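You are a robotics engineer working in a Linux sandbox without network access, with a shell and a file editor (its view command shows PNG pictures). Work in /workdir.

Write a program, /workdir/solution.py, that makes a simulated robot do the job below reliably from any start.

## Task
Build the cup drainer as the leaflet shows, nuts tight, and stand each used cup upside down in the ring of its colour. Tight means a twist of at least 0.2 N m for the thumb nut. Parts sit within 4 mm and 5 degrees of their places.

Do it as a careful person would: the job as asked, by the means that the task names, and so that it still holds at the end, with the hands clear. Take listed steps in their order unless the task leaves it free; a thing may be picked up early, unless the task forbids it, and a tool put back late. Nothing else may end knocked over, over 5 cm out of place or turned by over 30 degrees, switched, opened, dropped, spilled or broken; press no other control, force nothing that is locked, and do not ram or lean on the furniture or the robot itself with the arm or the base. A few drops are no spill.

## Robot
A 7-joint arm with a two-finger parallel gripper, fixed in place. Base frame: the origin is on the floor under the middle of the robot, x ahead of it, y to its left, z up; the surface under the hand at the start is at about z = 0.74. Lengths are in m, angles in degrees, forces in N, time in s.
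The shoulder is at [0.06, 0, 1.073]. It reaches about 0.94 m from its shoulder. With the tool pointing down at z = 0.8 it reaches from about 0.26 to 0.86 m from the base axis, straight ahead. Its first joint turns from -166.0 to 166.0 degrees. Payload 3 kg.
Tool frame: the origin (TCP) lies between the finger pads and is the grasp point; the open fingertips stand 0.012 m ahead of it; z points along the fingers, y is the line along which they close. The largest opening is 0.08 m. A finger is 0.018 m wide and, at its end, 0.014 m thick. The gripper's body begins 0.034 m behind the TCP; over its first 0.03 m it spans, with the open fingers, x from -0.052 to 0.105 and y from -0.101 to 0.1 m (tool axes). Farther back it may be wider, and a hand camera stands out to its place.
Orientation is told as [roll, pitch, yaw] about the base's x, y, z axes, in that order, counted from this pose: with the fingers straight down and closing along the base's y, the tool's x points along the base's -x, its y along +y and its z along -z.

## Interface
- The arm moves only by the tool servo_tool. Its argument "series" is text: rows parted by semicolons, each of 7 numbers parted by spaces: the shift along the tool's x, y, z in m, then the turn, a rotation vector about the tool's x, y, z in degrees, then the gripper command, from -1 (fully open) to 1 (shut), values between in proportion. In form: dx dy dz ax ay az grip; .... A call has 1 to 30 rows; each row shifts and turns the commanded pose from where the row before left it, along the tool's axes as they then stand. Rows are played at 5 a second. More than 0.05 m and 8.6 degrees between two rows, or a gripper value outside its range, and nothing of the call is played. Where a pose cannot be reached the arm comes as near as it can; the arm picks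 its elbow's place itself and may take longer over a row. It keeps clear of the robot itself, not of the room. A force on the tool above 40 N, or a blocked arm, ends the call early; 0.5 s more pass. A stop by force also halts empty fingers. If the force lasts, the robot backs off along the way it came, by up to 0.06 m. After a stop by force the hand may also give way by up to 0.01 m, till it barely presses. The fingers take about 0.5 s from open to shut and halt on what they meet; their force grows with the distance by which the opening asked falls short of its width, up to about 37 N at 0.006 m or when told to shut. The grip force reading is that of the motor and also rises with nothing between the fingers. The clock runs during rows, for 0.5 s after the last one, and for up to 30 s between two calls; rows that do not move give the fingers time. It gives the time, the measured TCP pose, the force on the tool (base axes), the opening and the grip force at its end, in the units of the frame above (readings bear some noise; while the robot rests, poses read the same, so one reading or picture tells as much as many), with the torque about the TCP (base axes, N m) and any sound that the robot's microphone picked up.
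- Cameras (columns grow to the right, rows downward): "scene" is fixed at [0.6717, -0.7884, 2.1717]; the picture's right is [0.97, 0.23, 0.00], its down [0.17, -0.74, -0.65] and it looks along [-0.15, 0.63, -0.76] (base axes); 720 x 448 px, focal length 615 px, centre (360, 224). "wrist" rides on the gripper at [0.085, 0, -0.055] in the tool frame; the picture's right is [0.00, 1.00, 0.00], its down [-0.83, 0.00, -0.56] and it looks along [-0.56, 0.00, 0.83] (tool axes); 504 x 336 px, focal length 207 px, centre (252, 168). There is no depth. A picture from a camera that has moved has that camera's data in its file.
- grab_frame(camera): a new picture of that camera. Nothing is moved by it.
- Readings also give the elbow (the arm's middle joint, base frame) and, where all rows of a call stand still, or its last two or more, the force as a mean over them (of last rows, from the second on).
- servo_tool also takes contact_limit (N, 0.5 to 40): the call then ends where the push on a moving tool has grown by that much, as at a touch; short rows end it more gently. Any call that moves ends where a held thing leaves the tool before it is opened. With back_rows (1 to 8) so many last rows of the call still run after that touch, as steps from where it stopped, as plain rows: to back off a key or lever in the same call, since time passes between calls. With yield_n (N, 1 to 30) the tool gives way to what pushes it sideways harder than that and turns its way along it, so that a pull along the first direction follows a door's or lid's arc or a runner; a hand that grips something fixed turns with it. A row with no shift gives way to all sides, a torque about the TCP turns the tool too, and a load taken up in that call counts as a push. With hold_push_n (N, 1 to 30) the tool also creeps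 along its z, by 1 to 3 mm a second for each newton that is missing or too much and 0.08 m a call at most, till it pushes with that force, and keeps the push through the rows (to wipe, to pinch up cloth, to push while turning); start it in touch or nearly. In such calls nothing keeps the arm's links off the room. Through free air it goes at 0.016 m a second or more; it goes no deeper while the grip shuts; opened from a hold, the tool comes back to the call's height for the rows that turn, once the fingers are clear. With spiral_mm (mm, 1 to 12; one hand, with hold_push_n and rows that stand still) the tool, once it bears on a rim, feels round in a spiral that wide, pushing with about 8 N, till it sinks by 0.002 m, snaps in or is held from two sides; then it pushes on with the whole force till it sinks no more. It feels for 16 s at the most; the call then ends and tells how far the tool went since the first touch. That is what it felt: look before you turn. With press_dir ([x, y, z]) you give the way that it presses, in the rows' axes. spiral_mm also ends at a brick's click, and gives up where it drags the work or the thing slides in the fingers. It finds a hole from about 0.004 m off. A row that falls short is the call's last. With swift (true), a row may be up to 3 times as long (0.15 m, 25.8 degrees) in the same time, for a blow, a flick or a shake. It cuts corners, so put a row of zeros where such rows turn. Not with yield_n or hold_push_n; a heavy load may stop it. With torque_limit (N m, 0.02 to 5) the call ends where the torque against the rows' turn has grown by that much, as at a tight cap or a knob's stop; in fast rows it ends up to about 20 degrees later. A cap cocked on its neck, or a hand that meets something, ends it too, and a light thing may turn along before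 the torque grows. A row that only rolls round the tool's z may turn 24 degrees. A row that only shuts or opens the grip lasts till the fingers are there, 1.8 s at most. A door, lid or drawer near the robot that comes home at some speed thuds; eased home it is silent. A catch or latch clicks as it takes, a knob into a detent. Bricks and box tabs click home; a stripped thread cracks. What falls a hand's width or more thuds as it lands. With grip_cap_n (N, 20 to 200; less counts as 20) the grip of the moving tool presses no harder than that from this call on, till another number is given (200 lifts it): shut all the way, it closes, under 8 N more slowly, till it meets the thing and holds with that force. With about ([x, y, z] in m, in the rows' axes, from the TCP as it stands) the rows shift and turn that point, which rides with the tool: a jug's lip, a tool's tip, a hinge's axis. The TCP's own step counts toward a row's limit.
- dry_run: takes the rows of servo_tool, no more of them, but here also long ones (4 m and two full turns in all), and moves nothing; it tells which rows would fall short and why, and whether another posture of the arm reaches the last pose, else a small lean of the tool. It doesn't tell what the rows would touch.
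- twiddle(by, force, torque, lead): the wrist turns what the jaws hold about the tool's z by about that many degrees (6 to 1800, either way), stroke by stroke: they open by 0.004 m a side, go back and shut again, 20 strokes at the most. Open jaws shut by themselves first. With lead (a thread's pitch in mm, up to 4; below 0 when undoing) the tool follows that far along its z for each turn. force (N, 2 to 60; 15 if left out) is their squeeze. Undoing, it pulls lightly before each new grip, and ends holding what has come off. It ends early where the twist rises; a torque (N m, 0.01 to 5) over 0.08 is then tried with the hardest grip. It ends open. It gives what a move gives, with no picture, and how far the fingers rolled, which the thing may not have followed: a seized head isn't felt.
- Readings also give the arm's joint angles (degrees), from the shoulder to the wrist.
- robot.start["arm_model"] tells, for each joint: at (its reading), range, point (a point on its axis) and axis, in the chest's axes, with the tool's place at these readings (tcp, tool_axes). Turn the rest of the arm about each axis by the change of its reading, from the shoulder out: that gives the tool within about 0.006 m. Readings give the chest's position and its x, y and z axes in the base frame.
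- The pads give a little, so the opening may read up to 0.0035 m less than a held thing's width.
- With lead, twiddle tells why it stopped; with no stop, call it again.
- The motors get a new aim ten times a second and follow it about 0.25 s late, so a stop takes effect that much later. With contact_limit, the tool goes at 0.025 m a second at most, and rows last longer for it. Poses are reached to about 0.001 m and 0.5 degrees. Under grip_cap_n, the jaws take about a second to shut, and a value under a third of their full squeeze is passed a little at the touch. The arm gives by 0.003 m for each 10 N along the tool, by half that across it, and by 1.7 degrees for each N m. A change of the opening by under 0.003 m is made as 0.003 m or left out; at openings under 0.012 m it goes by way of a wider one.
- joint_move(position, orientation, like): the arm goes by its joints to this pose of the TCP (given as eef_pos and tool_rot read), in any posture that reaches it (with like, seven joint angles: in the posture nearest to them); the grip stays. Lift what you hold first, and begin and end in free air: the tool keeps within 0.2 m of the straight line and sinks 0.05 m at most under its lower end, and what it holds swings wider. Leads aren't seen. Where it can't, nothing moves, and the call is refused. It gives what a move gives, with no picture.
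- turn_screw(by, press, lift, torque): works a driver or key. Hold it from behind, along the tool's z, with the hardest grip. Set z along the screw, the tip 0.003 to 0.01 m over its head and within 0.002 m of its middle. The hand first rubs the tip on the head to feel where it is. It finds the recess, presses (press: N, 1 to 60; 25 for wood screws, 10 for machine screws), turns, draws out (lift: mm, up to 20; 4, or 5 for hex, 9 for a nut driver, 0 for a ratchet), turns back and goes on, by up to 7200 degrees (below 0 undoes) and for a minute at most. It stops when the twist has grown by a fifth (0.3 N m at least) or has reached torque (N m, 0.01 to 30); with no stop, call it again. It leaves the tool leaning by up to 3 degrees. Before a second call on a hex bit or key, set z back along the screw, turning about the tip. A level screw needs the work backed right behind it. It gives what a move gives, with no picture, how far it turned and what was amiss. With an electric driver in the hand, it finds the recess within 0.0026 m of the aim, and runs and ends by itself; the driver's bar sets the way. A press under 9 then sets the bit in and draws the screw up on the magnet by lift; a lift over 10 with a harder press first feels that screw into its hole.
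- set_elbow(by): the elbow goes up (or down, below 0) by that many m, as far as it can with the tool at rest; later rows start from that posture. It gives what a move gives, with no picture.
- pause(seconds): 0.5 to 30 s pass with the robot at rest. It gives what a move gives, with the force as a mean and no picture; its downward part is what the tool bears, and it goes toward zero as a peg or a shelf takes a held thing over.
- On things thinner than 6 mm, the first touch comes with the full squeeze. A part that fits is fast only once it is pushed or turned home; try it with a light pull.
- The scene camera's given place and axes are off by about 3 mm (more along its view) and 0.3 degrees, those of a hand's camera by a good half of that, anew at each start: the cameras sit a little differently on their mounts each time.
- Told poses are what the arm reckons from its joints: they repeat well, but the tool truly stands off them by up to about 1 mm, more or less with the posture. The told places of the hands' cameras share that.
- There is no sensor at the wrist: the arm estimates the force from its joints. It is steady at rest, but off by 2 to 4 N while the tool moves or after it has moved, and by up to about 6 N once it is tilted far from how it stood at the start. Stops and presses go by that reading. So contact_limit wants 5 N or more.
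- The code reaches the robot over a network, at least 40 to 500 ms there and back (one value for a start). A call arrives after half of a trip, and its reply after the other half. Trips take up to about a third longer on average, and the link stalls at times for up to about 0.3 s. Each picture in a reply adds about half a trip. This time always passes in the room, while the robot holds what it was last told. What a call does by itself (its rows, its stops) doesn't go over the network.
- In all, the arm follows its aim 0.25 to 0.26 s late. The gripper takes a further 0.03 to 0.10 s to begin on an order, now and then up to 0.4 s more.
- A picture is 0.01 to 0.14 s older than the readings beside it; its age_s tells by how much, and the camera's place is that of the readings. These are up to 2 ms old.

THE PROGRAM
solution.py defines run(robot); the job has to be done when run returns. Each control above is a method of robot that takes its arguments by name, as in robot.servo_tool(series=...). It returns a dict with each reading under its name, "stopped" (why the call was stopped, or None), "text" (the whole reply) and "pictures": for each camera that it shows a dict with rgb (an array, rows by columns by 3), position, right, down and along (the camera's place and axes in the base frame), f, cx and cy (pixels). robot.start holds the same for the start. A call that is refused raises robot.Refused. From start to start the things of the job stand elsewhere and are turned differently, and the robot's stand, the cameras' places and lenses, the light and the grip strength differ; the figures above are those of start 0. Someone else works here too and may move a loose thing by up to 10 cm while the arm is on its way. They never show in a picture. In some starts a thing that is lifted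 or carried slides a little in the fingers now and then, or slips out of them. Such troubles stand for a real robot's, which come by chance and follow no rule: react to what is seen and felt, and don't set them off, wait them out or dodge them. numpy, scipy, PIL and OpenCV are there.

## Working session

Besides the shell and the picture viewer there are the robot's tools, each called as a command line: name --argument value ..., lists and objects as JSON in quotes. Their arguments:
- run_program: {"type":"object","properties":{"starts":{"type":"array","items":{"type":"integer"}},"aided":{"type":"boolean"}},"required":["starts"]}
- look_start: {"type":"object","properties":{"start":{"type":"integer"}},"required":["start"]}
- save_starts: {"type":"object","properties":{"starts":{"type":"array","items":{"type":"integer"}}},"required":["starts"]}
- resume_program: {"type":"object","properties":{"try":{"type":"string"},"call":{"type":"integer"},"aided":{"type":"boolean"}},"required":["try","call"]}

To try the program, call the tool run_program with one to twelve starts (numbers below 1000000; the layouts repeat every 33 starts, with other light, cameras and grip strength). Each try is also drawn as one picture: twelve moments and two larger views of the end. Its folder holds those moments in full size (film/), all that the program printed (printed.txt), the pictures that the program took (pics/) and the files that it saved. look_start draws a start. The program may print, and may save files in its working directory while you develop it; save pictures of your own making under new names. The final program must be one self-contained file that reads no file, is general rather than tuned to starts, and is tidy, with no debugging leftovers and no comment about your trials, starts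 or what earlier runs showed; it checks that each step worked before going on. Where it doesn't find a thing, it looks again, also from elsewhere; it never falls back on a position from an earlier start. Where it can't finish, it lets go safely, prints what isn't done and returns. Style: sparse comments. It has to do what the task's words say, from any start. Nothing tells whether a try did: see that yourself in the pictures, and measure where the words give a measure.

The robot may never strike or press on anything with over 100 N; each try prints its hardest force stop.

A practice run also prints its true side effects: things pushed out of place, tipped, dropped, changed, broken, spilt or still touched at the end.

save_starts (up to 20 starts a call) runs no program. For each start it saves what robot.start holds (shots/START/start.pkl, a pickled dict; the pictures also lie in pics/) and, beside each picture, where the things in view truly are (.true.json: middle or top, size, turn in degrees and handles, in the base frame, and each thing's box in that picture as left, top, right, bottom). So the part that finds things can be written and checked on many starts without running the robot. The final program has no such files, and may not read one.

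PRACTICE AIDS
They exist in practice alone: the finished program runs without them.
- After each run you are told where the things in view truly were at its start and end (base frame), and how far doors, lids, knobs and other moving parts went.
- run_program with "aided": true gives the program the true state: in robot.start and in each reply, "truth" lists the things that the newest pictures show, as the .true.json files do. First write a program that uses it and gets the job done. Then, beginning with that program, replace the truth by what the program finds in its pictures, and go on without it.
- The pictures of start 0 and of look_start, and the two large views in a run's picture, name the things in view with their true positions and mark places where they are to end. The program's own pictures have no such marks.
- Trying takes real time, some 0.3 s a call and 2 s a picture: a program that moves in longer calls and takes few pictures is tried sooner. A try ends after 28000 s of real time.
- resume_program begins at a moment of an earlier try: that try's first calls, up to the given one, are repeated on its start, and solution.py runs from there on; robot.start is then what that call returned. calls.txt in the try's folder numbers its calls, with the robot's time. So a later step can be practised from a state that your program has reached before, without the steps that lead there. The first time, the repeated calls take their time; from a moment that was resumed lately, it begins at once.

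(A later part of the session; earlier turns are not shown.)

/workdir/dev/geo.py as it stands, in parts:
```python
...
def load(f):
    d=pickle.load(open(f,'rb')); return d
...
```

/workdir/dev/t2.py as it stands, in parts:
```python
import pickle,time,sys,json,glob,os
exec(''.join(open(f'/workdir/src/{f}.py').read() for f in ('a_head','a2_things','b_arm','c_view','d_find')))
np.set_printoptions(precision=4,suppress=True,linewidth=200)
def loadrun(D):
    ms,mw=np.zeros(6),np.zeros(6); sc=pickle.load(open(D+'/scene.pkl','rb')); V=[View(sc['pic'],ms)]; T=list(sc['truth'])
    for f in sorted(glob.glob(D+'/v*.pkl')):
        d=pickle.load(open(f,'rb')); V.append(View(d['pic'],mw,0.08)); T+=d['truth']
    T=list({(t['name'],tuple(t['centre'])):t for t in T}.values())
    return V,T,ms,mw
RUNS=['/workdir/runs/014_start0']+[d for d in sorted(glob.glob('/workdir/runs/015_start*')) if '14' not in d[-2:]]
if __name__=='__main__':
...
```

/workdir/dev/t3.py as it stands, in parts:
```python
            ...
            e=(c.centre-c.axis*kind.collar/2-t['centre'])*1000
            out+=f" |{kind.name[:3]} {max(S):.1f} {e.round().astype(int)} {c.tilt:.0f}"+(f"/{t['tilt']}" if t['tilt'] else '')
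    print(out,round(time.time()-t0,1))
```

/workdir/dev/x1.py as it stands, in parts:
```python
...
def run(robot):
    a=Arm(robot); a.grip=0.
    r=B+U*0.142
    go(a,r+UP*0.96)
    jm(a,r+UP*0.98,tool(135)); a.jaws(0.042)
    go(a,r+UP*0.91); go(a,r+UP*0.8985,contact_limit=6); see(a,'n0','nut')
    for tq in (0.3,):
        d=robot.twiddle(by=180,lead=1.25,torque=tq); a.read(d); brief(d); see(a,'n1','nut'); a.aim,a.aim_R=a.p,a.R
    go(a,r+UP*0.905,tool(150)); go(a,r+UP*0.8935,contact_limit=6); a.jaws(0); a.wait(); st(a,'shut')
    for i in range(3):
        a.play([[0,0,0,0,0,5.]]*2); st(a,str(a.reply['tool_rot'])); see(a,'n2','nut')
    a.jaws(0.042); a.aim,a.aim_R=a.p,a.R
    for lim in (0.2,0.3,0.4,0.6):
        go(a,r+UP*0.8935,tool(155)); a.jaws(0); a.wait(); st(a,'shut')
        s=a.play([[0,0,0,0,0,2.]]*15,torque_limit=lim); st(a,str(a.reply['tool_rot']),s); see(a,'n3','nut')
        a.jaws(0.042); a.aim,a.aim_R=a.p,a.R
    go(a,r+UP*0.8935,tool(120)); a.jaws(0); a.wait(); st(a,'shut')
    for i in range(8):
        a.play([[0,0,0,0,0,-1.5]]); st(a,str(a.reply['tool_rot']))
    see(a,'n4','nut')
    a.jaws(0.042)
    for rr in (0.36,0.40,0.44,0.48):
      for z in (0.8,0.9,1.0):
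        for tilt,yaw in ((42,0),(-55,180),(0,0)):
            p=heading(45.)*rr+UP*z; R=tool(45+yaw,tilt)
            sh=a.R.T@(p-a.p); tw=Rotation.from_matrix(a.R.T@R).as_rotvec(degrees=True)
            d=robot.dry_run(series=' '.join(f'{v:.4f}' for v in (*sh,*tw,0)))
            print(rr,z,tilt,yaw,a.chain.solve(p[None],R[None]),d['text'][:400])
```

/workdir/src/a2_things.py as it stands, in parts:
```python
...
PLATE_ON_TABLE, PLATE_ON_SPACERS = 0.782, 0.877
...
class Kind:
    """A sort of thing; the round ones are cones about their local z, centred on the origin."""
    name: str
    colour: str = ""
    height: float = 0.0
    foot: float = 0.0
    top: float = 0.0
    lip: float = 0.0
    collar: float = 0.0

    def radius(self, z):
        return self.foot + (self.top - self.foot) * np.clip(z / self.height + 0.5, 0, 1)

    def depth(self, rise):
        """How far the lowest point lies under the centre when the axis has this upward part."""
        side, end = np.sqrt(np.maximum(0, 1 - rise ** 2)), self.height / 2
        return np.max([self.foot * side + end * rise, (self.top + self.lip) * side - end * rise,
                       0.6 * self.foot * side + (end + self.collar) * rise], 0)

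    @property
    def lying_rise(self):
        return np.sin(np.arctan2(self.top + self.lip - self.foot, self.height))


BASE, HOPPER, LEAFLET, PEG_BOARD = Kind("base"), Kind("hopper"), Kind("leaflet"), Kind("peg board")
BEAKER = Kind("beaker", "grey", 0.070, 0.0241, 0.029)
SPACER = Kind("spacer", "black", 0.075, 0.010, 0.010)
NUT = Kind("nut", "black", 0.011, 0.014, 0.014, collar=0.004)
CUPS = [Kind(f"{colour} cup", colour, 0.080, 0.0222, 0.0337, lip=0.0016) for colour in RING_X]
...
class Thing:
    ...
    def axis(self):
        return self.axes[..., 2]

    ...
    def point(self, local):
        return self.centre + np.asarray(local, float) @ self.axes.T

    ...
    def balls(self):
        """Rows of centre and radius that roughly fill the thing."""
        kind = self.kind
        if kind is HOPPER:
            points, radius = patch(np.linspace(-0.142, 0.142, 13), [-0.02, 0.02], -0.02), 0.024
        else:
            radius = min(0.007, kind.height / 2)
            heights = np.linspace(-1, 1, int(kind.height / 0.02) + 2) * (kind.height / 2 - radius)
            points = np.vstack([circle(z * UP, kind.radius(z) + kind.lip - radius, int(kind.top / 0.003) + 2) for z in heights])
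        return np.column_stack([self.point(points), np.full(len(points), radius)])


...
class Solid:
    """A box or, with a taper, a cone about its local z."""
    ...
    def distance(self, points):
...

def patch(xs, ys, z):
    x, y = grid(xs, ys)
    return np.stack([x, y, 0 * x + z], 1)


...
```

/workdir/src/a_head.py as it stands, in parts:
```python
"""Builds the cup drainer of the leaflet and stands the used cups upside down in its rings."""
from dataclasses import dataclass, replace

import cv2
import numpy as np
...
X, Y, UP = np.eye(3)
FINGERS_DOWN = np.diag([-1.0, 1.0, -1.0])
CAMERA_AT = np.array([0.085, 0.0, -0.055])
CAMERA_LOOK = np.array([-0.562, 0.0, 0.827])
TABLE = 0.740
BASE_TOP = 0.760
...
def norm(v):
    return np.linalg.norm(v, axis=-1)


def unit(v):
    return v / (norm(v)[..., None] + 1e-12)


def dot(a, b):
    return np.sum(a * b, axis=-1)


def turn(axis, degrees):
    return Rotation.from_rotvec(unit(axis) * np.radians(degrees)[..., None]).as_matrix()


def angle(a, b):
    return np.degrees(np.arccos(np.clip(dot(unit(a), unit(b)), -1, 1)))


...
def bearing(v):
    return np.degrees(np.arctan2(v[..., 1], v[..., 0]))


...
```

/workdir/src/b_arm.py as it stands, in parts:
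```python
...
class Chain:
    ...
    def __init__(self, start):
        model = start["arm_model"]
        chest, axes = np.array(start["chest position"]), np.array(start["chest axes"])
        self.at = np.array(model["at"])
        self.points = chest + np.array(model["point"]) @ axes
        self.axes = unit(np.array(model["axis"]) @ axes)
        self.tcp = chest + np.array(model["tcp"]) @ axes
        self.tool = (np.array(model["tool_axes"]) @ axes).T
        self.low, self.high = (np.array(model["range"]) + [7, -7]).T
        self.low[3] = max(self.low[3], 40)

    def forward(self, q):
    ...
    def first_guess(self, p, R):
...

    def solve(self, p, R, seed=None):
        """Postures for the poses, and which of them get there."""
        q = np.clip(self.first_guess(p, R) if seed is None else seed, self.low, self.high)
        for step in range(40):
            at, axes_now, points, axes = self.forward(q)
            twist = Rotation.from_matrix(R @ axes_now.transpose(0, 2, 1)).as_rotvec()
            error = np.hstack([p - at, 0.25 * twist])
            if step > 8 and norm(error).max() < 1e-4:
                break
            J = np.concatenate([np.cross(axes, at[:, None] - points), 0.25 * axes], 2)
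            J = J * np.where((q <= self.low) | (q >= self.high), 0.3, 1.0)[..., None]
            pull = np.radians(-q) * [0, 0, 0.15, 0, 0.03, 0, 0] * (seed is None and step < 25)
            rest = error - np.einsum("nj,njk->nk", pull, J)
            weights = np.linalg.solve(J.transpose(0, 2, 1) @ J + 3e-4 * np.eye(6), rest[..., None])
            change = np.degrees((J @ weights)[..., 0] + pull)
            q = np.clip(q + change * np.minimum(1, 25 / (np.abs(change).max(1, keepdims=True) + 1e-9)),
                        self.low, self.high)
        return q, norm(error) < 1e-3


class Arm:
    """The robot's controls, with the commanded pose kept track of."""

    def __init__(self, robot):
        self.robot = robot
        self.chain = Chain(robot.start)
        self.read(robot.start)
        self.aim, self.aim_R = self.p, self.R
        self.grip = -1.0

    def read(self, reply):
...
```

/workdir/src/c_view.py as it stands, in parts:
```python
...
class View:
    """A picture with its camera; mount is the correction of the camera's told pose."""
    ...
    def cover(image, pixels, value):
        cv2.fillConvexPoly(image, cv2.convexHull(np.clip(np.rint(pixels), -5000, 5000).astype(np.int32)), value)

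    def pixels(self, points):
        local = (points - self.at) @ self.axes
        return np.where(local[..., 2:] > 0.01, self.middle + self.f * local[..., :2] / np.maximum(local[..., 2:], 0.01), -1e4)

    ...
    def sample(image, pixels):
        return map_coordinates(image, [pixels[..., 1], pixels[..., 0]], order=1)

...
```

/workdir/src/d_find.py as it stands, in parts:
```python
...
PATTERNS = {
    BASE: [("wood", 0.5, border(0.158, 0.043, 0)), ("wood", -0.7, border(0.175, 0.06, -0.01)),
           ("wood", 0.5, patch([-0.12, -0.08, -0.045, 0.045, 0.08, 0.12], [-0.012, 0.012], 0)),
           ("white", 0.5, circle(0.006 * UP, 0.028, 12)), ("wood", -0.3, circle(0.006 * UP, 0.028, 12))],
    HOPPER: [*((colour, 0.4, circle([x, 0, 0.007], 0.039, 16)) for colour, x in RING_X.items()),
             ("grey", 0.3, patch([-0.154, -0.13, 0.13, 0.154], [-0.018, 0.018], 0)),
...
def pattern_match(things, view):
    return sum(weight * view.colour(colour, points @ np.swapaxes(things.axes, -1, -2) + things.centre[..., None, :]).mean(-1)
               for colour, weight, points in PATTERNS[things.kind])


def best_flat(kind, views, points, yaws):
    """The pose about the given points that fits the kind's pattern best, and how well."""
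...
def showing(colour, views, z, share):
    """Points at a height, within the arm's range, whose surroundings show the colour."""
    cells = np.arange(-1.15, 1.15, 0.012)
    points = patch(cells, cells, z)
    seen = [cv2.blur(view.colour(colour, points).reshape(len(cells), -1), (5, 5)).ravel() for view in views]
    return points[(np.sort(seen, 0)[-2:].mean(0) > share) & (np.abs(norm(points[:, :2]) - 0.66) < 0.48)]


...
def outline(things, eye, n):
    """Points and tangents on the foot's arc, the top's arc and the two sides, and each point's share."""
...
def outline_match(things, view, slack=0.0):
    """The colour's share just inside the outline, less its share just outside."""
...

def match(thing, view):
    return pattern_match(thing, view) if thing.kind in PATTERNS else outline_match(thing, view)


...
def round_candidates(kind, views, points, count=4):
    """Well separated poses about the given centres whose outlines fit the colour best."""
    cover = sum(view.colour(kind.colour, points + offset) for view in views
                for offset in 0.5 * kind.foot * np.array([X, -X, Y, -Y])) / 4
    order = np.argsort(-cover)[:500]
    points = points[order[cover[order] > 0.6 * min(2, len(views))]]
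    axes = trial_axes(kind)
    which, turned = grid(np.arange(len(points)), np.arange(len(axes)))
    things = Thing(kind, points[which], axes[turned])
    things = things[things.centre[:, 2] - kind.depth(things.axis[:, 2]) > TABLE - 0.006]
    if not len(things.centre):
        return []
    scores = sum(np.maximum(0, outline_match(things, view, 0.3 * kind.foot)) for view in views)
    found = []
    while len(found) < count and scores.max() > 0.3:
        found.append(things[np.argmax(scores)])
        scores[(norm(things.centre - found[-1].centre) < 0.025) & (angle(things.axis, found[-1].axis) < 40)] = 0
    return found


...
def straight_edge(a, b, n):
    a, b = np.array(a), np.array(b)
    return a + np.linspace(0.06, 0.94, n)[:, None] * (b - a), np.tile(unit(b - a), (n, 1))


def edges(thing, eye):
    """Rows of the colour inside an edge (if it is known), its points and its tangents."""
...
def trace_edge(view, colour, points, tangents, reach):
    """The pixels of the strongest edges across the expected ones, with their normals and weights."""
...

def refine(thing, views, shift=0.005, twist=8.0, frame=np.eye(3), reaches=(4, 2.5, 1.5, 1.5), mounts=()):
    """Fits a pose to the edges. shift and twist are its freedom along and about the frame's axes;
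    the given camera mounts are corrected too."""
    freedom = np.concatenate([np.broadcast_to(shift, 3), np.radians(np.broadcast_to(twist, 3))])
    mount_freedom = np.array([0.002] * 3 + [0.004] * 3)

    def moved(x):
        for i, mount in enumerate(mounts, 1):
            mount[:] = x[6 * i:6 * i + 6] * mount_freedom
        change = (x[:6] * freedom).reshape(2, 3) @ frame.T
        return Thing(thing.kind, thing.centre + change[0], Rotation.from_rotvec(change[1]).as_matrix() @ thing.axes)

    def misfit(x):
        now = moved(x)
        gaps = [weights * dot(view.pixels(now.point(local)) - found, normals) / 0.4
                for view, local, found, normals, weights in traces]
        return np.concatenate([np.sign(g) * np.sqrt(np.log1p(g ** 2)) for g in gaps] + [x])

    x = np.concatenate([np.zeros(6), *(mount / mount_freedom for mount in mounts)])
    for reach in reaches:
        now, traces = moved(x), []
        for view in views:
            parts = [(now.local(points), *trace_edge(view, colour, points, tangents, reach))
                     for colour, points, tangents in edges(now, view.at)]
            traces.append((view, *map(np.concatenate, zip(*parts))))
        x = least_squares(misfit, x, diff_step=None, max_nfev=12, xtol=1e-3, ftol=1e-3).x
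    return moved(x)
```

```bash
cd /workdir; python - <<'E'
import re
def sub(f,a,b):
    s=open(f).read(); assert s.count(a)==1,(f,a,s.count(a)); open(f,'w').write(s.replace(a,b))
# arm
s=open('src/b_arm.py').read()
i=s.index('    def solve('); j=s.index('class Arm:')
s=s[:i]+'''    def solve(self, p, R, seed=None):
        """Postures for the poses, and which of them get there."""
        postures = np.clip(self.first_guess(p, R) if seed is None else seed, self.low, self.high)
        left = np.arange(len(p))
        for step in range(36):
            q = postures[left]
            at, axes_now, points, axes = self.forward(q)
            twist = Rotation.from_matrix(R[left] @ axes_now.transpose(0, 2, 1)).as_rotvec()
            error = np.hstack([p[left] - at, 0.25 * twist])
            J = np.concatenate([np.cross(axes, at[:, None] - points), 0.25 * axes], 2)
            J = J * np.where((q <= self.low) | (q >= self.high), 0.2, 1.0)[..., None]
            pull = np.radians(-q) * [0, 0, 0.2, 0, 0.03, 0, 0] * (seed is None and step < 12)
            rest = error - np.einsum("nj,njk->nk", pull, J)
            weights = np.linalg.solve(J.transpose(0, 2, 1) @ J + 3e-4 * np.eye(6), rest[..., None])
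            change = np.degrees((J @ weights)[..., 0] + pull)
            change *= np.minimum(1, 25 / (np.abs(change).max(1, keepdims=True) + 1e-9))
            postures[left] = np.clip(q + change, self.low, self.high)
            left = left[(norm(error) > 3e-4) | (seed is None and step < 12)]
            if not len(left):
                break
        return postures, ~np.isin(np.arange(len(p)), left)

    def strain(self, q):
        """Grows near the joints' limits, with a swung elbow and with a straight wrist."""
        room = np.minimum(q - self.low, self.high - q)
        return np.exp(-room / 12).sum(1) + (q[:, 2] / 45) ** 2 + np.abs(q[:, 4]) / 200 + np.exp(-np.maximum(q[:, 5], 0) / 10)


'''+s[j:]
s=s.replace("        self.low[3] = max(self.low[3], 40)\n","        self.low[3], self.high[3] = 40, self.high[3] + 4\n")
open('src/b_arm.py','w').write(s)

sub('src/a2_things.py','''def patch(xs, ys, z):''','''def gaps(balls, solids, far=0.05):
    """The distance of each ball from the nearest solid, up to far."""
    points, radii = balls[..., :3].reshape(-1, 3), balls[..., 3].ravel()
    result = np.full(len(points), far)
    low, high = (points - far - radii[:, None]).T.copy(), (points + far + radii[:, None]).T.copy()
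    for solid in solids:
        near = np.arange(len(points))
        for k in (2, 0, 1):
            near = near[(low[k, near] < solid.centre[k] + solid.extent[k]) & (high[k, near] > solid.centre[k] - solid.extent[k])]
        result[near] = np.minimum(result[near], solid.distance(points[near]) - radii[near])
    return result.reshape(balls.shape[:-1])


def balls_at(points, radius):
    return np.concatenate([points, np.full((*points.shape[:-1], 1), radius)], -1)


def hidden(points, eye, solids):
    """Which of the points lie behind a solid."""
    steps = np.geomspace(0.006, 0.4, 40)[:, None]
    rays = eye - points[..., None, :]
    probes = points[..., None, :] + np.minimum(steps, norm(rays)[..., None]) * unit(rays)
    return gaps(balls_at(probes, 0), solids, 0.001).min(-1) < 0


def patch(xs, ys, z):''')
sub('src/a2_things.py','''        return np.column_stack([self.point(points), np.full(len(points), radius)])''','''        return balls_at(self.point(points), radius)''')
sub('src/a2_things.py','''    @property
    def extent(self):''','''    @cached_property
    def extent(self):''')
sub('src/a_head.py','from dataclasses import dataclass, replace\n','from dataclasses import dataclass, replace\nfrom functools import cache, cached_property\n')

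# finding
sub('src/d_find.py','''def match(thing, view):
    return pattern_match(thing, view) if thing.kind in PATTERNS else outline_match(thing, view)
''','''def evidence(thing, views, solids):
    """How well the views bear the pose out, from 0 to 1, and how many views' worth of the thing they show."""
    fit = shown = 0.0
    for view in views:
        if thing.kind in PATTERNS:
            rows = [row for row in PATTERNS[thing.kind] if row[1] > 0]
            points = thing.point(np.vstack([row[2] for row in rows]))
            shares = np.full(len(points), 1 / len(points))
            fit += max(0, pattern_match(thing, view)) / sum(row[1] for row in rows)
        else:
            points, _, shares = outline(thing, view.at, 6)
            fit += max(0, outline_match(thing, view))
        shown += dot(shares, view.sample(view.open, view.pixels(points)) * ~hidden(points, view.at, solids))
    return fit / (shown + 0.1), shown
''')
sub('src/d_find.py','''    cover = sum(view.colour(kind.colour, points + offset) for view in views
                for offset in 0.5 * kind.foot * np.array([X, -X, Y, -Y])) / 4
    order = np.argsort(-cover)[:500]
    points = points[order[cover[order] > 0.6 * min(2, len(views))]]
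''','''    cover = sum(view.colour(kind.colour, points + offset) for view in views
                for offset in 0.5 * kind.foot * np.array([X, -X, Y, -Y])) / 4
    order = np.argsort(-cover)[:800]
    points = points[order[cover[order] > 0.5 * min(2, len(views))]]
''')
sub('src/d_find.py','''def refine(thing, views, shift=0.005, twist=8.0, frame=np.eye(3), reaches=(4, 2.5, 1.5, 1.5), mounts=()):''',
'''def refine(thing, views, solids, shift, twist, frame=np.eye(3), reaches=(5, 2.5, 1.5, 1.5), mounts=()):''')
sub('src/d_find.py','''            parts = [(now.local(points), *trace_edge(view, colour, points, tangents, reach))
                     for colour, points, tangents in edges(now, view.at)]
            traces.append((view, *map(np.concatenate, zip(*parts))))
        x = least_squares(misfit, x, diff_step=None, max_nfev=12, xtol=1e-3, ftol=1e-3).x''','''            parts = [(points, *trace_edge(view, colour, points, tangents, reach)) for colour, points, tangents in edges(now, view.at)]
            points, found, normals, weights = map(np.concatenate, zip(*parts))
            traces.append((view, now.local(points), found, normals, weights * ~hidden(points, view.at, solids)))
        x = least_squares(misfit, x, max_nfev=12, xtol=1e-3, ftol=1e-3).x''')
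sub('src/d_find.py','''        gaps = [weights * dot(view.pixels(now.point(local)) - found, normals) / 0.4
                for view, local, found, normals, weights in traces]
        return np.concatenate([np.sign(g) * np.sqrt(np.log1p(g ** 2)) for g in gaps] + [x])''','''        errors = np.concatenate([weights * dot(view.pixels(now.point(local)) - found, normals) / 0.5
                                 for view, local, found, normals, weights in traces])
        return np.concatenate([0.5 * np.sign(errors) * np.sqrt(np.log1p(errors ** 2)), x])''')
E
cat > src/e_world.py <<'E'


# ---------------------------------------------------------------- what is known of the table

PARTS = {"hopper": HOPPER, **{kind.name: kind for kind in CUPS}, "beaker": BEAKER,
         "first spacer": SPACER, "second spacer": SPACER, "first nut": NUT, "second nut": NUT}
SEEN = 0.4


def upright_if_nearly(thing):
    """A small fitted tilt is taken for noise."""
    pole = UP * np.sign(thing.axis[2])
    if angle(thing.axis, pole) > {NUT: 12, HOPPER: 1.5}.get(thing.kind, 4):
        return thing
    return replace(thing, axes=alignment(thing.axis, pole) @ thing.axes)


def alignment(a, b):
    return turn(np.cross(a, b), angle(a, b))


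class World:
    """The poses of the things, by name, and the table's extent in the axes of the drainer's base."""

    def __init__(self):
        self.things = {}
        self.table = None
        self.mailer = np.zeros((0, 3))

    @property
    def base(self):
        return self.things["base"]

    def solids(self, *without):
        solids = [solid for name, thing in self.things.items() if name not in without for solid in thing.solids()]
        if self.table is not None:
            solids.append(Solid(self.base.point([0, self.table[1, 1] + 0.5, 0]), self.base.axes, np.array([2, 0.5, 2])))
        return solids

    def inside(self, points):
        """How far within the table's edges the points lie."""
        local = self.base.local(points)[..., :2]
        return np.minimum(local - self.table[0], self.table[1] - local).min(-1)

    def evidence(self, name, views, thing=None):
        return evidence(thing or self.things[name], views, self.solids(name))

    def find_base(self, views, mounts=()):
        base, _ = best_flat(BASE, views, showing("wood", views, BASE_TOP, 0.2), np.arange(0, 180, 6.0))
        if base is None or evidence(base, views, [])[0] < SEEN:
            return False
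        if dot(base.axes[:, 1], base.centre) < 0:
            base.axes = base.axes * [-1, -1, 1]
        self.things["base"] = refine(base, views, [], [0.005, 0.005, 0.0003], [0.05, 0.05, 2], mounts=mounts)
        return True

    def find_surroundings(self, views):
        base, xs, ys = self.base, np.arange(-1.0, 1.0, 0.01), np.arange(-0.5, 0.8, 0.01)
        cells = patch(xs, ys, TABLE - BASE_TOP)

        def area(colour):
            seen = np.max([view.colour(colour, base.point(cells)) for view in views if view.on_hand], 0) > 0.6
            return cells[cv2.morphologyEx(seen.reshape(len(xs), -1).astype(np.uint8), cv2.MORPH_OPEN, np.ones((4, 4))).ravel() > 0]

        self.table = np.percentile(np.vstack([area("table"), base.local(base.balls_of_footprint())])[:, :2], [0.3, 99.7], 0) if 0 else np.percentile(area("table")[:, :2], [0.3, 99.7], 0)
        self.mailer = base.point(area("red"))
        points = showing("wood", views, TABLE + 0.01, 0.4)
        points = points[(gaps(balls_at(points, 0.01), base.solids()) > 0) & (self.inside(points) > 0)]
        board, _ = best_flat(PEG_BOARD, views, points - 0.01 * UP, np.arange(0, 180, 8.0))
        if board and evidence(board, views, [])[0] > 0.3:
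            board.axes = board.axes * ([1, 1, 1] if dot(board.axes[:, 0], board.centre) > 0 else [-1, -1, 1])
            self.things["peg board"] = board
        points = base.point(patch(np.arange(-0.9, 0.9, 0.02), np.arange(0.08, 0.4, 0.012), TABLE - BASE_TOP))
        for name in ("first leaflet", "second leaflet"):
            self.things[name], _ = best_flat(LEAFLET, views, points, bearing(base.axes[:, 0]) + np.arange(-24, 25, 4.0))
            points = points[norm(points - self.things[name].centre) > 0.38]

    def fit(self, name, views, thing=None, twist=2.0):
        """The pose near the given or known one that fits the views best."""
        thing = refine(thing or self.things[name], views, self.solids(name), [0.005, 0.005, 0.0015], [twist, twist, 8])
        return upright_if_nearly(thing)

    def find(self, name, views, near=None):
        """Searches the table, or the surroundings of a point; the pose is noted if the thing is found."""
        kind, solids = PARTS[name], self.solids(name)
        if kind is HOPPER:
            guesses = [best_flat(HOPPER, views, showing("teal", views, z + 0.007, 0.05) - 0.007 * UP, np.arange(0, 360, 8.0))[0]
                       for z in (PLATE_ON_TABLE, PLATE_ON_TABLE + 0.02, PLATE_ON_SPACERS, PLATE_ON_SPACERS + 0.05)]
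        else:
            guesses = round_candidates(kind, views, self.possible_centres(kind, views, solids, near))
        best = 0.0
        for guess in filter(None, guesses):
            thing = self.fit(name, views, guess, twist=2.0 if abs(guess.axis[2]) > 0.99 and kind is not SPACER else 8.0)
            fit, shown = evidence(thing, views, solids)
            merit = fit * shown / (shown + 0.5)
            if fit > SEEN and shown > 1.0 and merit > best:
                best, self.things[name] = merit, thing
        return best > 0

    def possible_centres(self, kind, views, solids, near):
        """Points of the kind's colour that lie a little above the table or a solid."""
        step, least = min(0.01, 0.55 * kind.foot), min(kind.foot, kind.height / 2)
        low, high = self.table if near is None else self.base.local(near)[:2] + [[-0.14], [0.14]]
        level = self.base.point(patch(np.arange(low[0], high[0], step), np.arange(low[1], high[1], step), 0))
        level = level[(norm(level[:, :2]) < 1.1) & (self.inside(level) > -0.01)]
        points = np.vstack([level + (z - BASE_TOP) * UP for z in np.arange(TABLE + least, 0.93, step)])
        points = points[sum(view.colour(kind.colour, points) for view in views) > 0.7]
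        beneath = balls_at(points - kind.height / 2 * UP, 0)
        borne = np.minimum(gaps(beneath, solids), beneath[:, 2] - TABLE) < 0.012
        return points[borne & (gaps(balls_at(points, 0.6 * least), solids) > 0)]
E
python - <<'E'
s=open('/workdir/src/e_world.py').read()
a=s.index('        self.table = np.percentile(np.vstack'); b=s.index('        self.mailer = base.point')
s=s[:a]+'        self.table = np.percentile(area("table")[:, :2], [0.3, 99.7], 0)\n'+s[b:]
open('/workdir/src/e_world.py','w').write(s)
E
cat > dev/lib.py <<'E'
import pickle,time,sys,json,glob,os
MODS=[f for f in ('a_head','a2_things','b_arm','c_view','d_find','e_world','f_plan','g_job') if os.path.exists(f'/workdir/src/{f}.py')]
exec(compile(''.join(open(f'/workdir/src/{f}.py').read() for f in MODS),'/workdir/solution_src.py','exec'))
open('/workdir/solution_src.py','w').write(''.join(open(f'/workdir/src/{f}.py').read() for f in MODS))
np.set_printoptions(precision=4,suppress=True,linewidth=200)
def loadrun(D):
    ms,mw=np.zeros(6),np.zeros(6); sc=pickle.load(open(D+'/scene.pkl','rb')); V=[View(sc['pic'],ms)]; T=list(sc['truth'])
    for f in sorted(glob.glob(D+'/v*.pkl')):
        d=pickle.load(open(f,'rb')); V.append(View(d['pic'],mw,0.08)); T+=d['truth']
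    T=list({(t['name'],tuple(t['centre'])):t for t in T}.values())
    return V,T,ms,mw
RUNS=['/workdir/runs/014_start0']+[d for d in sorted(glob.glob('/workdir/runs/015_start*')) if '14' not in d[-2:]]
def terr(c,T):
    k=c.kind; L=[t for t in T if k.name in t['name']]
    if not L: return 'no truth'
    mid=c.centre-c.axis*(0.017 if k is HOPPER else k.collar/2)
    t=min(L,key=lambda t:norm(mid-t['centre'])); e=(mid-t['centre'])*1000
    return f"{e.round().astype(int)}".replace('  ',' ')+(f" {c.tilt:.0f}/{t['tilt']}" if abs(c.tilt-t['tilt'])>1 else '')+(f" y{(bearing(c.axes[:,0])-t['yaw']+180)%360-180:.1f}" if k is HOPPER else '')
E
cat > dev/t4.py <<'E'
exec(open('/workdir/dev/lib.py').read())
for D in RUNS:
    V,T,ms,mw=loadrun(D); t0=time.time(); w=World()
    assert w.find_base(V,(mw,ms)); w.find_surroundings(V); out=D[-7:]+str(w.table.ravel().round(2))
    for n in PARTS:
        if w.find(n,V): f,s=w.evidence(n,V); out+=f"|{PARTS[n].name[:3]} {f:.1f} {s:.1f} {terr(w.things[n],T)}"
        else: out+=f'|{n} NONE'
    print(out,round(time.time()-t0))
E
python dev/t4.py
```

```text
_start0[-0.3  -0.22  0.88  0.58]|hop 0.8 5.1 [1 0 0] y0.3|ora 0.8 5.8 [1 1 1]|tea 0.8 4.2 [1 0 1]|gre 0.8 3.2 [2 0 2]|bea 0.4 2.8 [-82 94 39] 180/0|spa 0.8 5.8 [1 1 1]|spa 0.5 5.0 [ 57 -88 -8] 47/0|nut 0.8 4.4 [ 0 -1 5] 116/0|nut 0.9 3.2 [-75 84  2] 84/0 14
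start15[-0.3  -0.22  0.88  0.58]|hop 0.8 5.4 [-1 1 0] y-0.2|ora 0.8 4.1 [-1 1 1]|tea 0.7 5.9 [-1 2 1]|gre 0.8 2.4 [-2 1 1]|bea 0.4 3.5 [-166 151  38] 180/0|spa 0.8 5.1 [-2 2 1]|spa 0.7 5.0 [-2 1 1]|nut 0.9 5.7 [-1 2 0]|nut 1.5 1.7 [-132  18  38] 88/90 15
start16[-0.3  -0.19  0.88  0.58]|hop 0.9 4.4 [0 1 0] y0.1|ora 0.9 6.0 [0 1 1]|tea 0.8 4.5 [0 2 1]|gre 0.9 1.8 [0 1 3]|bea 0.5 4.0 [395 74 -1] 84/0|spa 0.8 4.3 [-1 1 1]|spa 0.8 3.6 [-1 1 1]|nut 0.6 4.3 [ 0 3 -7] 0/19|nut 0.7 2.9 [0 1 1] 13
start18[-0.3  -0.21  0.87  0.58]|hop 1.1 1.3 [ 315 -344  20] y70.8|ora 0.6 4.1 [ 0 -1 1]|tea 0.7 5.7 [ 0 -1 1]|gre 0.9 2.5 [ 0 -1 1]|beaker NONE|spa 0.8 4.7 [ 0 -2 0]|spa 0.8 4.6 [ 0 -2 -1]|nut 0.8 4.6 [ 0 -1 0]|nut 0.6 4.6 [ 2 8 10] 99/0 13
start22[-0.3  -0.21  0.88  0.58]|hop 0.8 4.6 [ 1 -1 0] y-0.0|ora 0.6 4.6 [2 0 1]|tea 0.7 5.9 [ 1 -1 1]|gre 0.9 3.1 [ 1 -1 1]|beaker NONE|spa 0.8 6.0 [1 0 1]|spa 1.1 2.5 [ 9 11 -6] 10/0|nut 0.8 5.7 [1 0 0]|nut 0.9 4.7 [-1 -1 4] 102/0 13
start25[-0.3  -0.22  0.84  0.57]|hop 0.8 5.5 [ 0 -1 0] y-0.3|ora 0.6 4.0 [ 0 -1 1]|tea 0.7 5.3 [ 0 -1 1]|gre 0.7 3.3 [ 0 -1 0]|beaker NONE|spa 0.8 5.0 [ 0 -1 0]|spa 0.8 5.0 [ 0 -1 1]|nut 0.9 4.1 [-47 -26 58] 80/0|nut 0.9 4.6 [ 0 -2 0] 13
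start26[-0.3  -0.21  0.88  0.58]|hop 0.8 4.7 [1 1 0] y-0.4|ora 0.6 4.0 [1 2 1]|tea 0.8 3.3 [1 1 2]|gre 0.8 2.1 [1 0 2]|bea 0.4 4.5 [208 233 -1] 87/0|spa 0.9 4.9 [1 2 0]|spa 0.8 6.0 [0 1 1]|nut 0.9 6.0 [1 2 0]|nut 0.8 4.7 [-1 3 2] 67/0 14
start27[-0.3  -0.21  0.87  0.57]|hop 0.8 4.8 [ 0 -1 0] y0.0|ora 0.7 3.8 [-1 -1 1]|tea 0.7 5.2 [ 0 -1 1]|gre 0.9 2.4 [ 0 -2 1]|bea 0.4 4.9 [199 265  9] 87/0|spa 0.6 5.4 [ 0 -1 1]|spa 0.5 5.0 [ 139 -139  -7] 48/0|nut 0.8 6.0 [-1 -1 0]|nut 1.1 4.5 [-2 -2 3] 97/0 15
start28[-0.3  -0.22  0.87  0.58]|hop 0.7 5.9 [0 1 0] y-0.3|ora 0.7 3.9 [-1 1 1]|tea 0.6 5.6 [0 2 0]|gre 0.8 2.5 [0 0 1]|bea 0.5 3.2 [-208 338  39] 180/0|spa 0.7 5.2 [1 1 0]|spa 0.6 5.0 [0 1 1]|nut 0.7 4.2 [ 1 2 -1] 0/13|nut 0.7 3.2 [-2 3 5] 82/13 14
start30[-0.3  -0.22  0.88  0.58]|hop 0.9 5.3 [ 1 -2 0] y-0.0|ora 0.7 4.4 [ 1 -2 1]|tea 0.8 5.7 [ 0 -2 1]|gre 0.8 2.1 [ 3 -1 2]|bea 0.9 5.6 [ 1 -1 1]|spa 0.9 6.0 [ 1 -2 1]|spa 0.9 5.0 [ 1 -2 1]|nut 0.9 3.4 [-2 -4 4] 91/0|nut 0.9 2.2 [ -59 -165  45] 92/0 16
start31[-0.3  -0.22  0.86  0.58]|hop 0.8 5.5 [-2 2 0] y-0.2|ora 0.7 4.0 [-2 1 1]|tea 0.8 5.0 [-3 1 1]|gre 0.8 2.0 [-2 2 1]|bea 0.7 5.0 [-2 2 1]|spa 0.7 6.0 [-2 2 1]|spa 0.7 5.1 [-2 2 1]|nut 0.8 6.0 [-2 2 0]|nut 1.0 4.8 [-4 2 3] 102/0 14
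_start4[-0.3  -0.22  0.88  0.58]|hop 0.8 4.6 [-2 -2 1] y-0.0|ora 0.8 6.0 [-2 -2 1]|tea 0.7 4.4 [-1 -3 1]|gre 0.9 2.8 [-1 -3 1]|beaker NONE|spa 0.8 4.9 [-2 -1 -1]|spa 0.8 4.1 [-2 -1 1]|nut 0.9 6.0 [-2 -2 0]|nut 0.8 5.8 [-2 -2 1] 15
```

```bash
cd /workdir; python - <<'E'
import pickle,cv2,numpy as np
ims=[]
for s in (0,4,15,18,27,31):
    P=pickle.load(open(f'shots/{s}/start.pkl','rb')); p=P['pictures']['wrist']; print(s,p['f'],p['cx'],p['cy'],P['grip_width'])
    im=np.hstack([p['rgb'][212:292,110:180],p['rgb'][212:292,324:394]])[...,::-1]; ims.append(cv2.resize(im,None,fx=4,fy=4,interpolation=cv2.INTER_CUBIC))
cv2.imwrite('view/a.png',np.vstack([np.hstack(ims[:3]),np.hstack(ims[3:])]))
E
```

```text
0 207.0 252.0 168.0 0.0801
4 207.0 252.0 168.0 0.0799
15 207.0 252.0 168.0 0.08
18 207.0 252.0 168.0 0.0802
27 207.0 252.0 168.0 0.08
31 207.0 252.0 168.0 0.08
```

View /workdir/view/a.png

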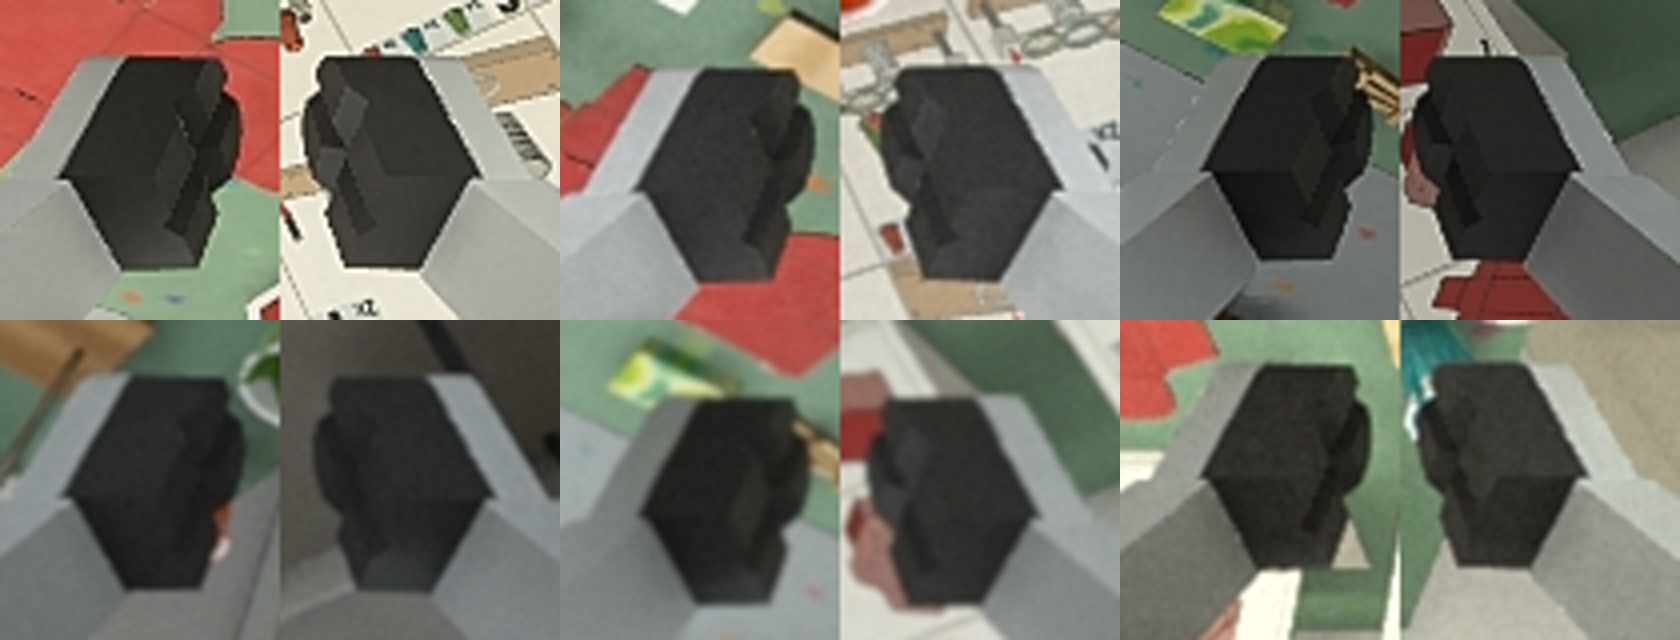

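```bash
cd /workdir; cat > dev/t5.py <<'E'
exec(open('/workdir/dev/lib.py').read())
def pad_edges(w,hx,tip,rear,back):
    out=[]
    for s in (-1,1):
        y0,y1=s*(w/2+0.0035),s*(w/2+back)
        for a,b in (([hx,y0,tip],[hx,y1,tip]),([hx,y1,tip],[hx,y1,rear]),([hx,y1,rear],[-hx,y1,rear]),([-hx,y1,rear],[-hx,y0,rear])):
            out.append(straight_edge(a,b,8))
    return np.vstack([o[0] for o in out]),np.vstack([o[1] for o in out])
D=[]
for s in range(33):
    P=pickle.load(open(f'shots/{s}/start.pkl','rb')); p=np.array(P['eef_pos']); R=Rotation.from_euler("xyz", P["tool_rot"], degrees=True).as_matrix() @ FINGERS_DOWN
    v=View(P['pictures']['wrist'],np.zeros(6)); D.append((v,p,R))
print(np.ptp([(v.told_at-p)@R for v,p,R in D],axis=0),set(v.f for v,p,R in D))
g=np.array([0.009,0.012,-0.006,0.008]); M=np.zeros((33,3))
for reach in (9,6,4,2,1.5):
    tr=[]
    for (v,p,R),m in zip(D,M):
        v.mount[:3]=m; a,t=pad_edges(0.08,*g); px=v.pixels(p+a@R.T); tw=t@R.T
        n=unit(v.pixels(p+(a+1e-4*t)@R.T)-px)[:,::-1]*[1,-1]; c=np.repeat([px[:32].mean(0),px[32:].mean(0)],32,0); tw=tw*np.sign(dot(n,px-c))[:,None]
        tr.append(trace_edge(v,'black',p+a@R.T,tw,reach))
    def res(x):
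        r=[]
        for (v,p,R),m,(f,n,w) in zip(D,x[4:].reshape(-1,3),tr):
            v.mount[:3]=m*1e-3; r.append(w*dot(v.pixels(p+pad_edges(0.08,*(x[:4]*1e-3))[0]@R.T)-f,n))
        return np.concatenate(r+[x[4:]/1.7*0.3, x[4:].reshape(-1,3).mean(0)*30])
    x=least_squares(res,np.concatenate([g,M.ravel()])*1e3,loss='soft_l1',f_scale=0.4,max_nfev=15).x; g=x[:4]*1e-3; M=x[4:].reshape(-1,3)*1e-3
    r=res(x)[:33*64].reshape(33,64); print(reach,x[:4],np.median(abs(r)),M.std(0)*1e3,np.mean([t[2].mean() for t in tr]))
print(r.reshape(33,8,8).mean(0).round(1)); print((M[[0,15,16,18,22,25,26,27,28,30,31,4]]*1e3).round(1)); print(abs(r).mean(1).round(2))
E
python dev/t5.py; python dev/t2.py | grep mw | cut -c1-110
```

```text
[0.0032 0.0031 0.0007] {207.0}
9 [ 9.4999  8.5063 -5.3407  8.7194] 0.16301206455155823 [1.3723 1.2602 1.897 ] 0.9389988853363054
6 [ 9.5648  8.4379 -5.337   8.7727] 0.15919065656834225 [1.4454 1.2861 1.9598] 0.9932673504740861
4 [ 9.5631  8.4332 -5.3376  8.7745] 0.1576970830707689 [1.4467 1.2864 1.963 ] 0.9926277229926939
2 [ 9.5628  8.4289 -5.3385  8.7744] 0.156800920457543 [1.4469 1.2847 1.9638] 0.9907687964075601
1.5 [ 9.5643  8.4279 -5.3368  8.7732] 0.15373892229212266 [1.4479 1.2845 1.9635] 0.9897545134633295
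[[ 0.   0.  -0.  -0.  -0.  -0.1 -0.1  0.4]
 [ 0.3  0.1  0.  -0.  -0.1 -0.1 -0.1 -0.2]
 [-0.9  0.1  0.1  0.1  0.1  0.1  0.   0.1]
 [-0.  -0.1 -0.1 -0.   0.   0.1  0.1  0.2]
 [-0.1 -0.1 -0.1 -0.1 -0.1 -0.1  0.1  0.7]
 [ 0.3  0.1  0.1  0.   0.  -0.1 -0.1 -0.1]
 [-0.8  0.   0.   0.  -0.   0.   0.1  0.1]
 [-0.  -0.1 -0.1 -0.1 -0.   0.   0.   0.1]]
[[ 0.3 -1.2  1.7]
 [-0.8 -0.4 -0.6]
 [ 1.1  0.1  0.8]
 [ 1.6 -0.   3.2]
 [-1.6  0.2  2.4]
 [ 1.5 -0.1 -3.1]
 [-1.6 -0.9 -0.1]
 [ 1.2 -2.6  1. ]
 [-0.2 -0.9  0.2]
 [ 1.4 -1.5 -1.2]
 [-0.5  1.6  0.2]
 [-0.9  0.4  3.9]]
[0.22 0.23 0.15 0.21 0.3  0.24 0.26 0.2  0.18 0.17 0.19 0.17 0.19 0.19 0.23 0.19 0.22 0.19 0.33 0.2  0.36 0.17 0.18 0.16 0.3  0.25 0.15 0.21 0.17 0.16 0.22 0.24 0.28]Traceback (most recent call last):
  File "/workdir/dev/t2.py", line 16, in <module>
    b=refine(b,V,[0.005,0.005,0.0005],[0.1,0.1,2],mounts=(mw,ms))
TypeError: refine() missing 1 required positional argument: 'twist'
```

```bash
cd /workdir; python - <<'E'
exec(open('/workdir/dev/lib.py').read())
for s in (0,4,15,31):
    P=pickle.load(open(f'shots/{s}/start.pkl','rb')); p=np.array(P['eef_pos']); R=Rotation.from_euler("xyz", P["tool_rot"], degrees=True).as_matrix() @ FINGERS_DOWN
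    c=P['pictures']['wrist']; print(s,((np.array(c['position'])-p)@R*1e3).round(1),(np.array(c['along'])@R).round(4),P['tool_rot'],end=' | ')
    D=[d for d in RUNS if d.endswith(f'start{s}')][0]
    for i in range(0,5,2):
        d=pickle.load(open(f'{D}/v{i}.pkl','rb')); print(((np.array(d['pic']['position'])-d['p'])@d['R']*1e3).round(1),(np.array(d['pic']['along'])@d['R']).round(4),end=' ')
    print()
for D in RUNS:
    V,T,ms,mw=loadrun(D); w=World(); w.find_base(V,(mw,ms)); print(D[-2:],(mw*1e3).round(1),end=' ')
E
```

```text
0 [ 83.4   0.7 -55.8] [-0.5621  0.0002  0.8271] [0.0, 0.0, 0.0] | [ 83.7  -0.6 -55.4] [-0.5628  0.0016  0.8266] [ 83.9  -1.4 -55.6] [-0.5621  0.001   0.8271] [ 83.9  -1.2 -55.6] [-0.5613  0.0014  0.8276] 
4 [ 86.6   0.1 -55.5] [-0.5636 -0.001   0.826 ] [-0.1, 0.1, 0.0] | [ 86.5   0.5 -55.5] [-0.564  -0.0018  0.8258] [ 86.4   0.8 -55.9] [-0.5622 -0.0019  0.827 ] [ 86.3   1.2 -55.7] [-0.5622 -0.002   0.827 ] 
15 [ 85.6   1.6 -56. ] [-0.5617  0.0004  0.8273] [0.0, 0.0, 0.0] | [ 84.9   1.2 -55.7] [-0.5619  0.0025  0.8272] [ 84.3   1.6 -55.9] [-0.5614 -0.0011  0.8275] [ 83.8   1.7 -56.3] [-0.5619  0.0012  0.8273] 
31 [ 85.9   1.1 -55.8] [-0.5628  0.0008  0.8265] [0.0, 0.1, 0.0] | [ 86.    0.4 -55.7] [-0.5632  0.0009  0.8262] [ 86.3   1.  -56.4] [-0.563  -0.0009  0.8265] [ 85.9   0.8 -55.9] [-0.5633  0.0017  0.8263] 
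t0 [ 1.1 -0.6  2.  -3.  -0.9  1.6] 15 [ 1.2 -1.6 -1.6 -1.1 -1.5 -0.2] 16 [ 1.9 -0.3 -0.   0.2  3.6 -2.1] 18 [ 0.1 -0.8  3.8 -2.7 -0.  -2.4] 22 [-1.4  0.4  2.8 -1.3 -1.  -1.1] 25 [ 0.5 -0.6 -2.1 -2.7  2.3 -3.4] 26 [-1.  -0.2 -0.4 -3.1  1.8 -1.3] 27 [ 0.3 -3.6  1.8 -1.4 -2.8  0.7] 28 [ 0.9 -1.5  0.6 -2.6 -0.9  0.2] 30 [ 0.2 -1.4 -1.3  0.8 -1.2  1.8] 31 [ 0.4 -0.1 -0.4 -3.8  2.  -0.2] t4 [-0.8 -1.4  2.7 -3.5 -1.6  3.7] 
```

```bash
cd /workdir; python - <<'E'
exec(open('/workdir/dev/lib.py').read())
C=np.array([Y, np.cross(CAMERA_LOOK, Y), CAMERA_LOOK]).T
for D in RUNS[:2]+RUNS[-2:]:
    print(D)
    for i in range(5):
        d=pickle.load(open(f'{D}/v{i}.pkl','rb')); c=d['pic']; A=np.array([c[k] for k in ('right','down','along')]).T
        e=np.array(c['position'])-d['p']-d['R']@CAMERA_AT; r=Rotation.from_matrix(A@(d['R']@C).T).as_rotvec()
        print('  p',d['p'].round(2),'world',(e*1e3).round(1),(r*1e3).round(1),'tool',(e@d['R']*1e3).round(1),(r@d['R']*1e3).round(1))
print([k for k in c if k!='rgb'],c['position'],c['along'])
E
```

```text
/workdir/runs/014_start0
  p [0.27 0.5  1.04] world [1.4 0.2 0.4] [ 2.3  0.5 -0.4] tool [-1.3 -0.6 -0.4] [-2.2 -0.9  0.4]
  p [0.41 0.47 1.  ] world [1.5 0.2 0.5] [-0.8 -0.6  0.6] tool [-1.1  1.  -0.5] [ 0.3 -1.  -0.6]
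  p [0.44 0.35 1.04] world [ 1.8 -0.2  0.6] [0.5 0.5 0.7] tool [-1.1 -1.4 -0.6] [-0.7 -0.  -0.7]
  p [0.55 0.33 1.  ] world [1.4 0.1 1. ] [-1.   0.7  0.3] tool [ 0.8 -1.2 -0.9] [-1.1  0.4 -0.3]
  p [0.67 0.16 1.04] world [1.6 0.2 0.6] [-0.3  1.2  1.2] tool [-1.1 -1.2 -0.6] [-0.8  0.9 -1.2]
/workdir/runs/015_start15
  p [0.13 0.64 1.04] world [-0.6  1.   0.7] [ 2.4  2.1 -0.2] tool [-0.1  1.2 -0.7] [-3.2  0.3  0.2]
  p [0.27 0.6  1.  ] world [-1.2  1.5  1. ] [-0.4  0.4  3.7] tool [ 1.8  0.5 -1. ] [ 0.6  0.2 -3.7]
  p [0.3  0.49 1.04] world [-0.6  1.7  0.9] [-0.9  0.2 -1.1] tool [-0.7  1.6 -0.9] [0.5 0.8 1.1]
  p [0.41 0.47 1.  ] world [-1.   1.2  0.9] [-0.2  0.2 -1.1] tool [-1.5  0.1 -0.9] [-0.3  0.   1.1]
  p [0.52 0.3  1.04] world [-0.7  1.9  1.3] [-0.4 -0.1  2.6] tool [-1.2  1.7 -1.3] [ 0.3  0.3 -2.6]
/workdir/runs/015_start31
  p [0.65 0.26 1.04] world [-0.9  0.6  0.7] [-0.  -1.5  1.1] tool [ 1.   0.4 -0.7] [-0.3 -1.5 -1.1]
  p [0.72 0.14 1.  ] world [-1.4  1.2  0.8] [-0.7 -1.4  4.1] tool [ 1.4 -1.3 -0.8] [-1.3 -0.9 -4.1]
  p [0.65 0.04 1.04] world [-1.2  1.   1.4] [-0.8 -1.1 -0.5] tool [ 1.3  1.  -1.4] [ 0.8 -1.1  0.5]
  p [ 0.71 -0.06  1.  ] world [-1.1  1.1  0.4] [ 0.8 -1.3 -1.3] tool [-0.9  1.3 -0.4] [ 1.1 -1.1  1.3]
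  p [ 0.66 -0.26  1.04] world [-1.   0.6  0.9] [ 0.  -1.5  3.2] tool [ 0.9  0.8 -0.9] [ 0.2 -1.5 -3.2]
/workdir/runs/015_start4
  p [0.27 0.57 1.04] world [-1.5 -0.4  0.5] [-0.9 -3.5  0.9] tool [ 1.5  0.5 -0.5] [ 2.7 -2.3 -0.9]
  p [0.41 0.53 1.  ] world [-1.3  0.2  1.5] [-0.4 -1.7 -2. ] tool [ 1.2 -0.6 -1.5] [-0.6 -1.6  2. ]
  p [0.44 0.42 1.04] world [-1.6 -0.4  0.9] [-1.3 -1.6 -0.3] tool [ 1.4  0.8 -0.9] [ 2.1 -0.2  0.3]
  p [0.55 0.39 1.  ] world [-1.2 -0.3  0.6] [-0.3 -1.1  1.1] tool [-0.4  1.1 -0.6] [ 0.7  0.9 -1.1]
  p [0.66 0.22 1.04] world [-1.7 -0.4  0.7] [-1.6 -2.8  1.1] tool [ 1.3  1.2 -0.7] [ 3.2 -0.3 -1.1]
['position', 'right', 'down', 'along', 'f', 'cx', 'cy', 'age_s'] [0.6121 0.153  1.0958] [ 0.3242  0.4611 -0.826 ]
```

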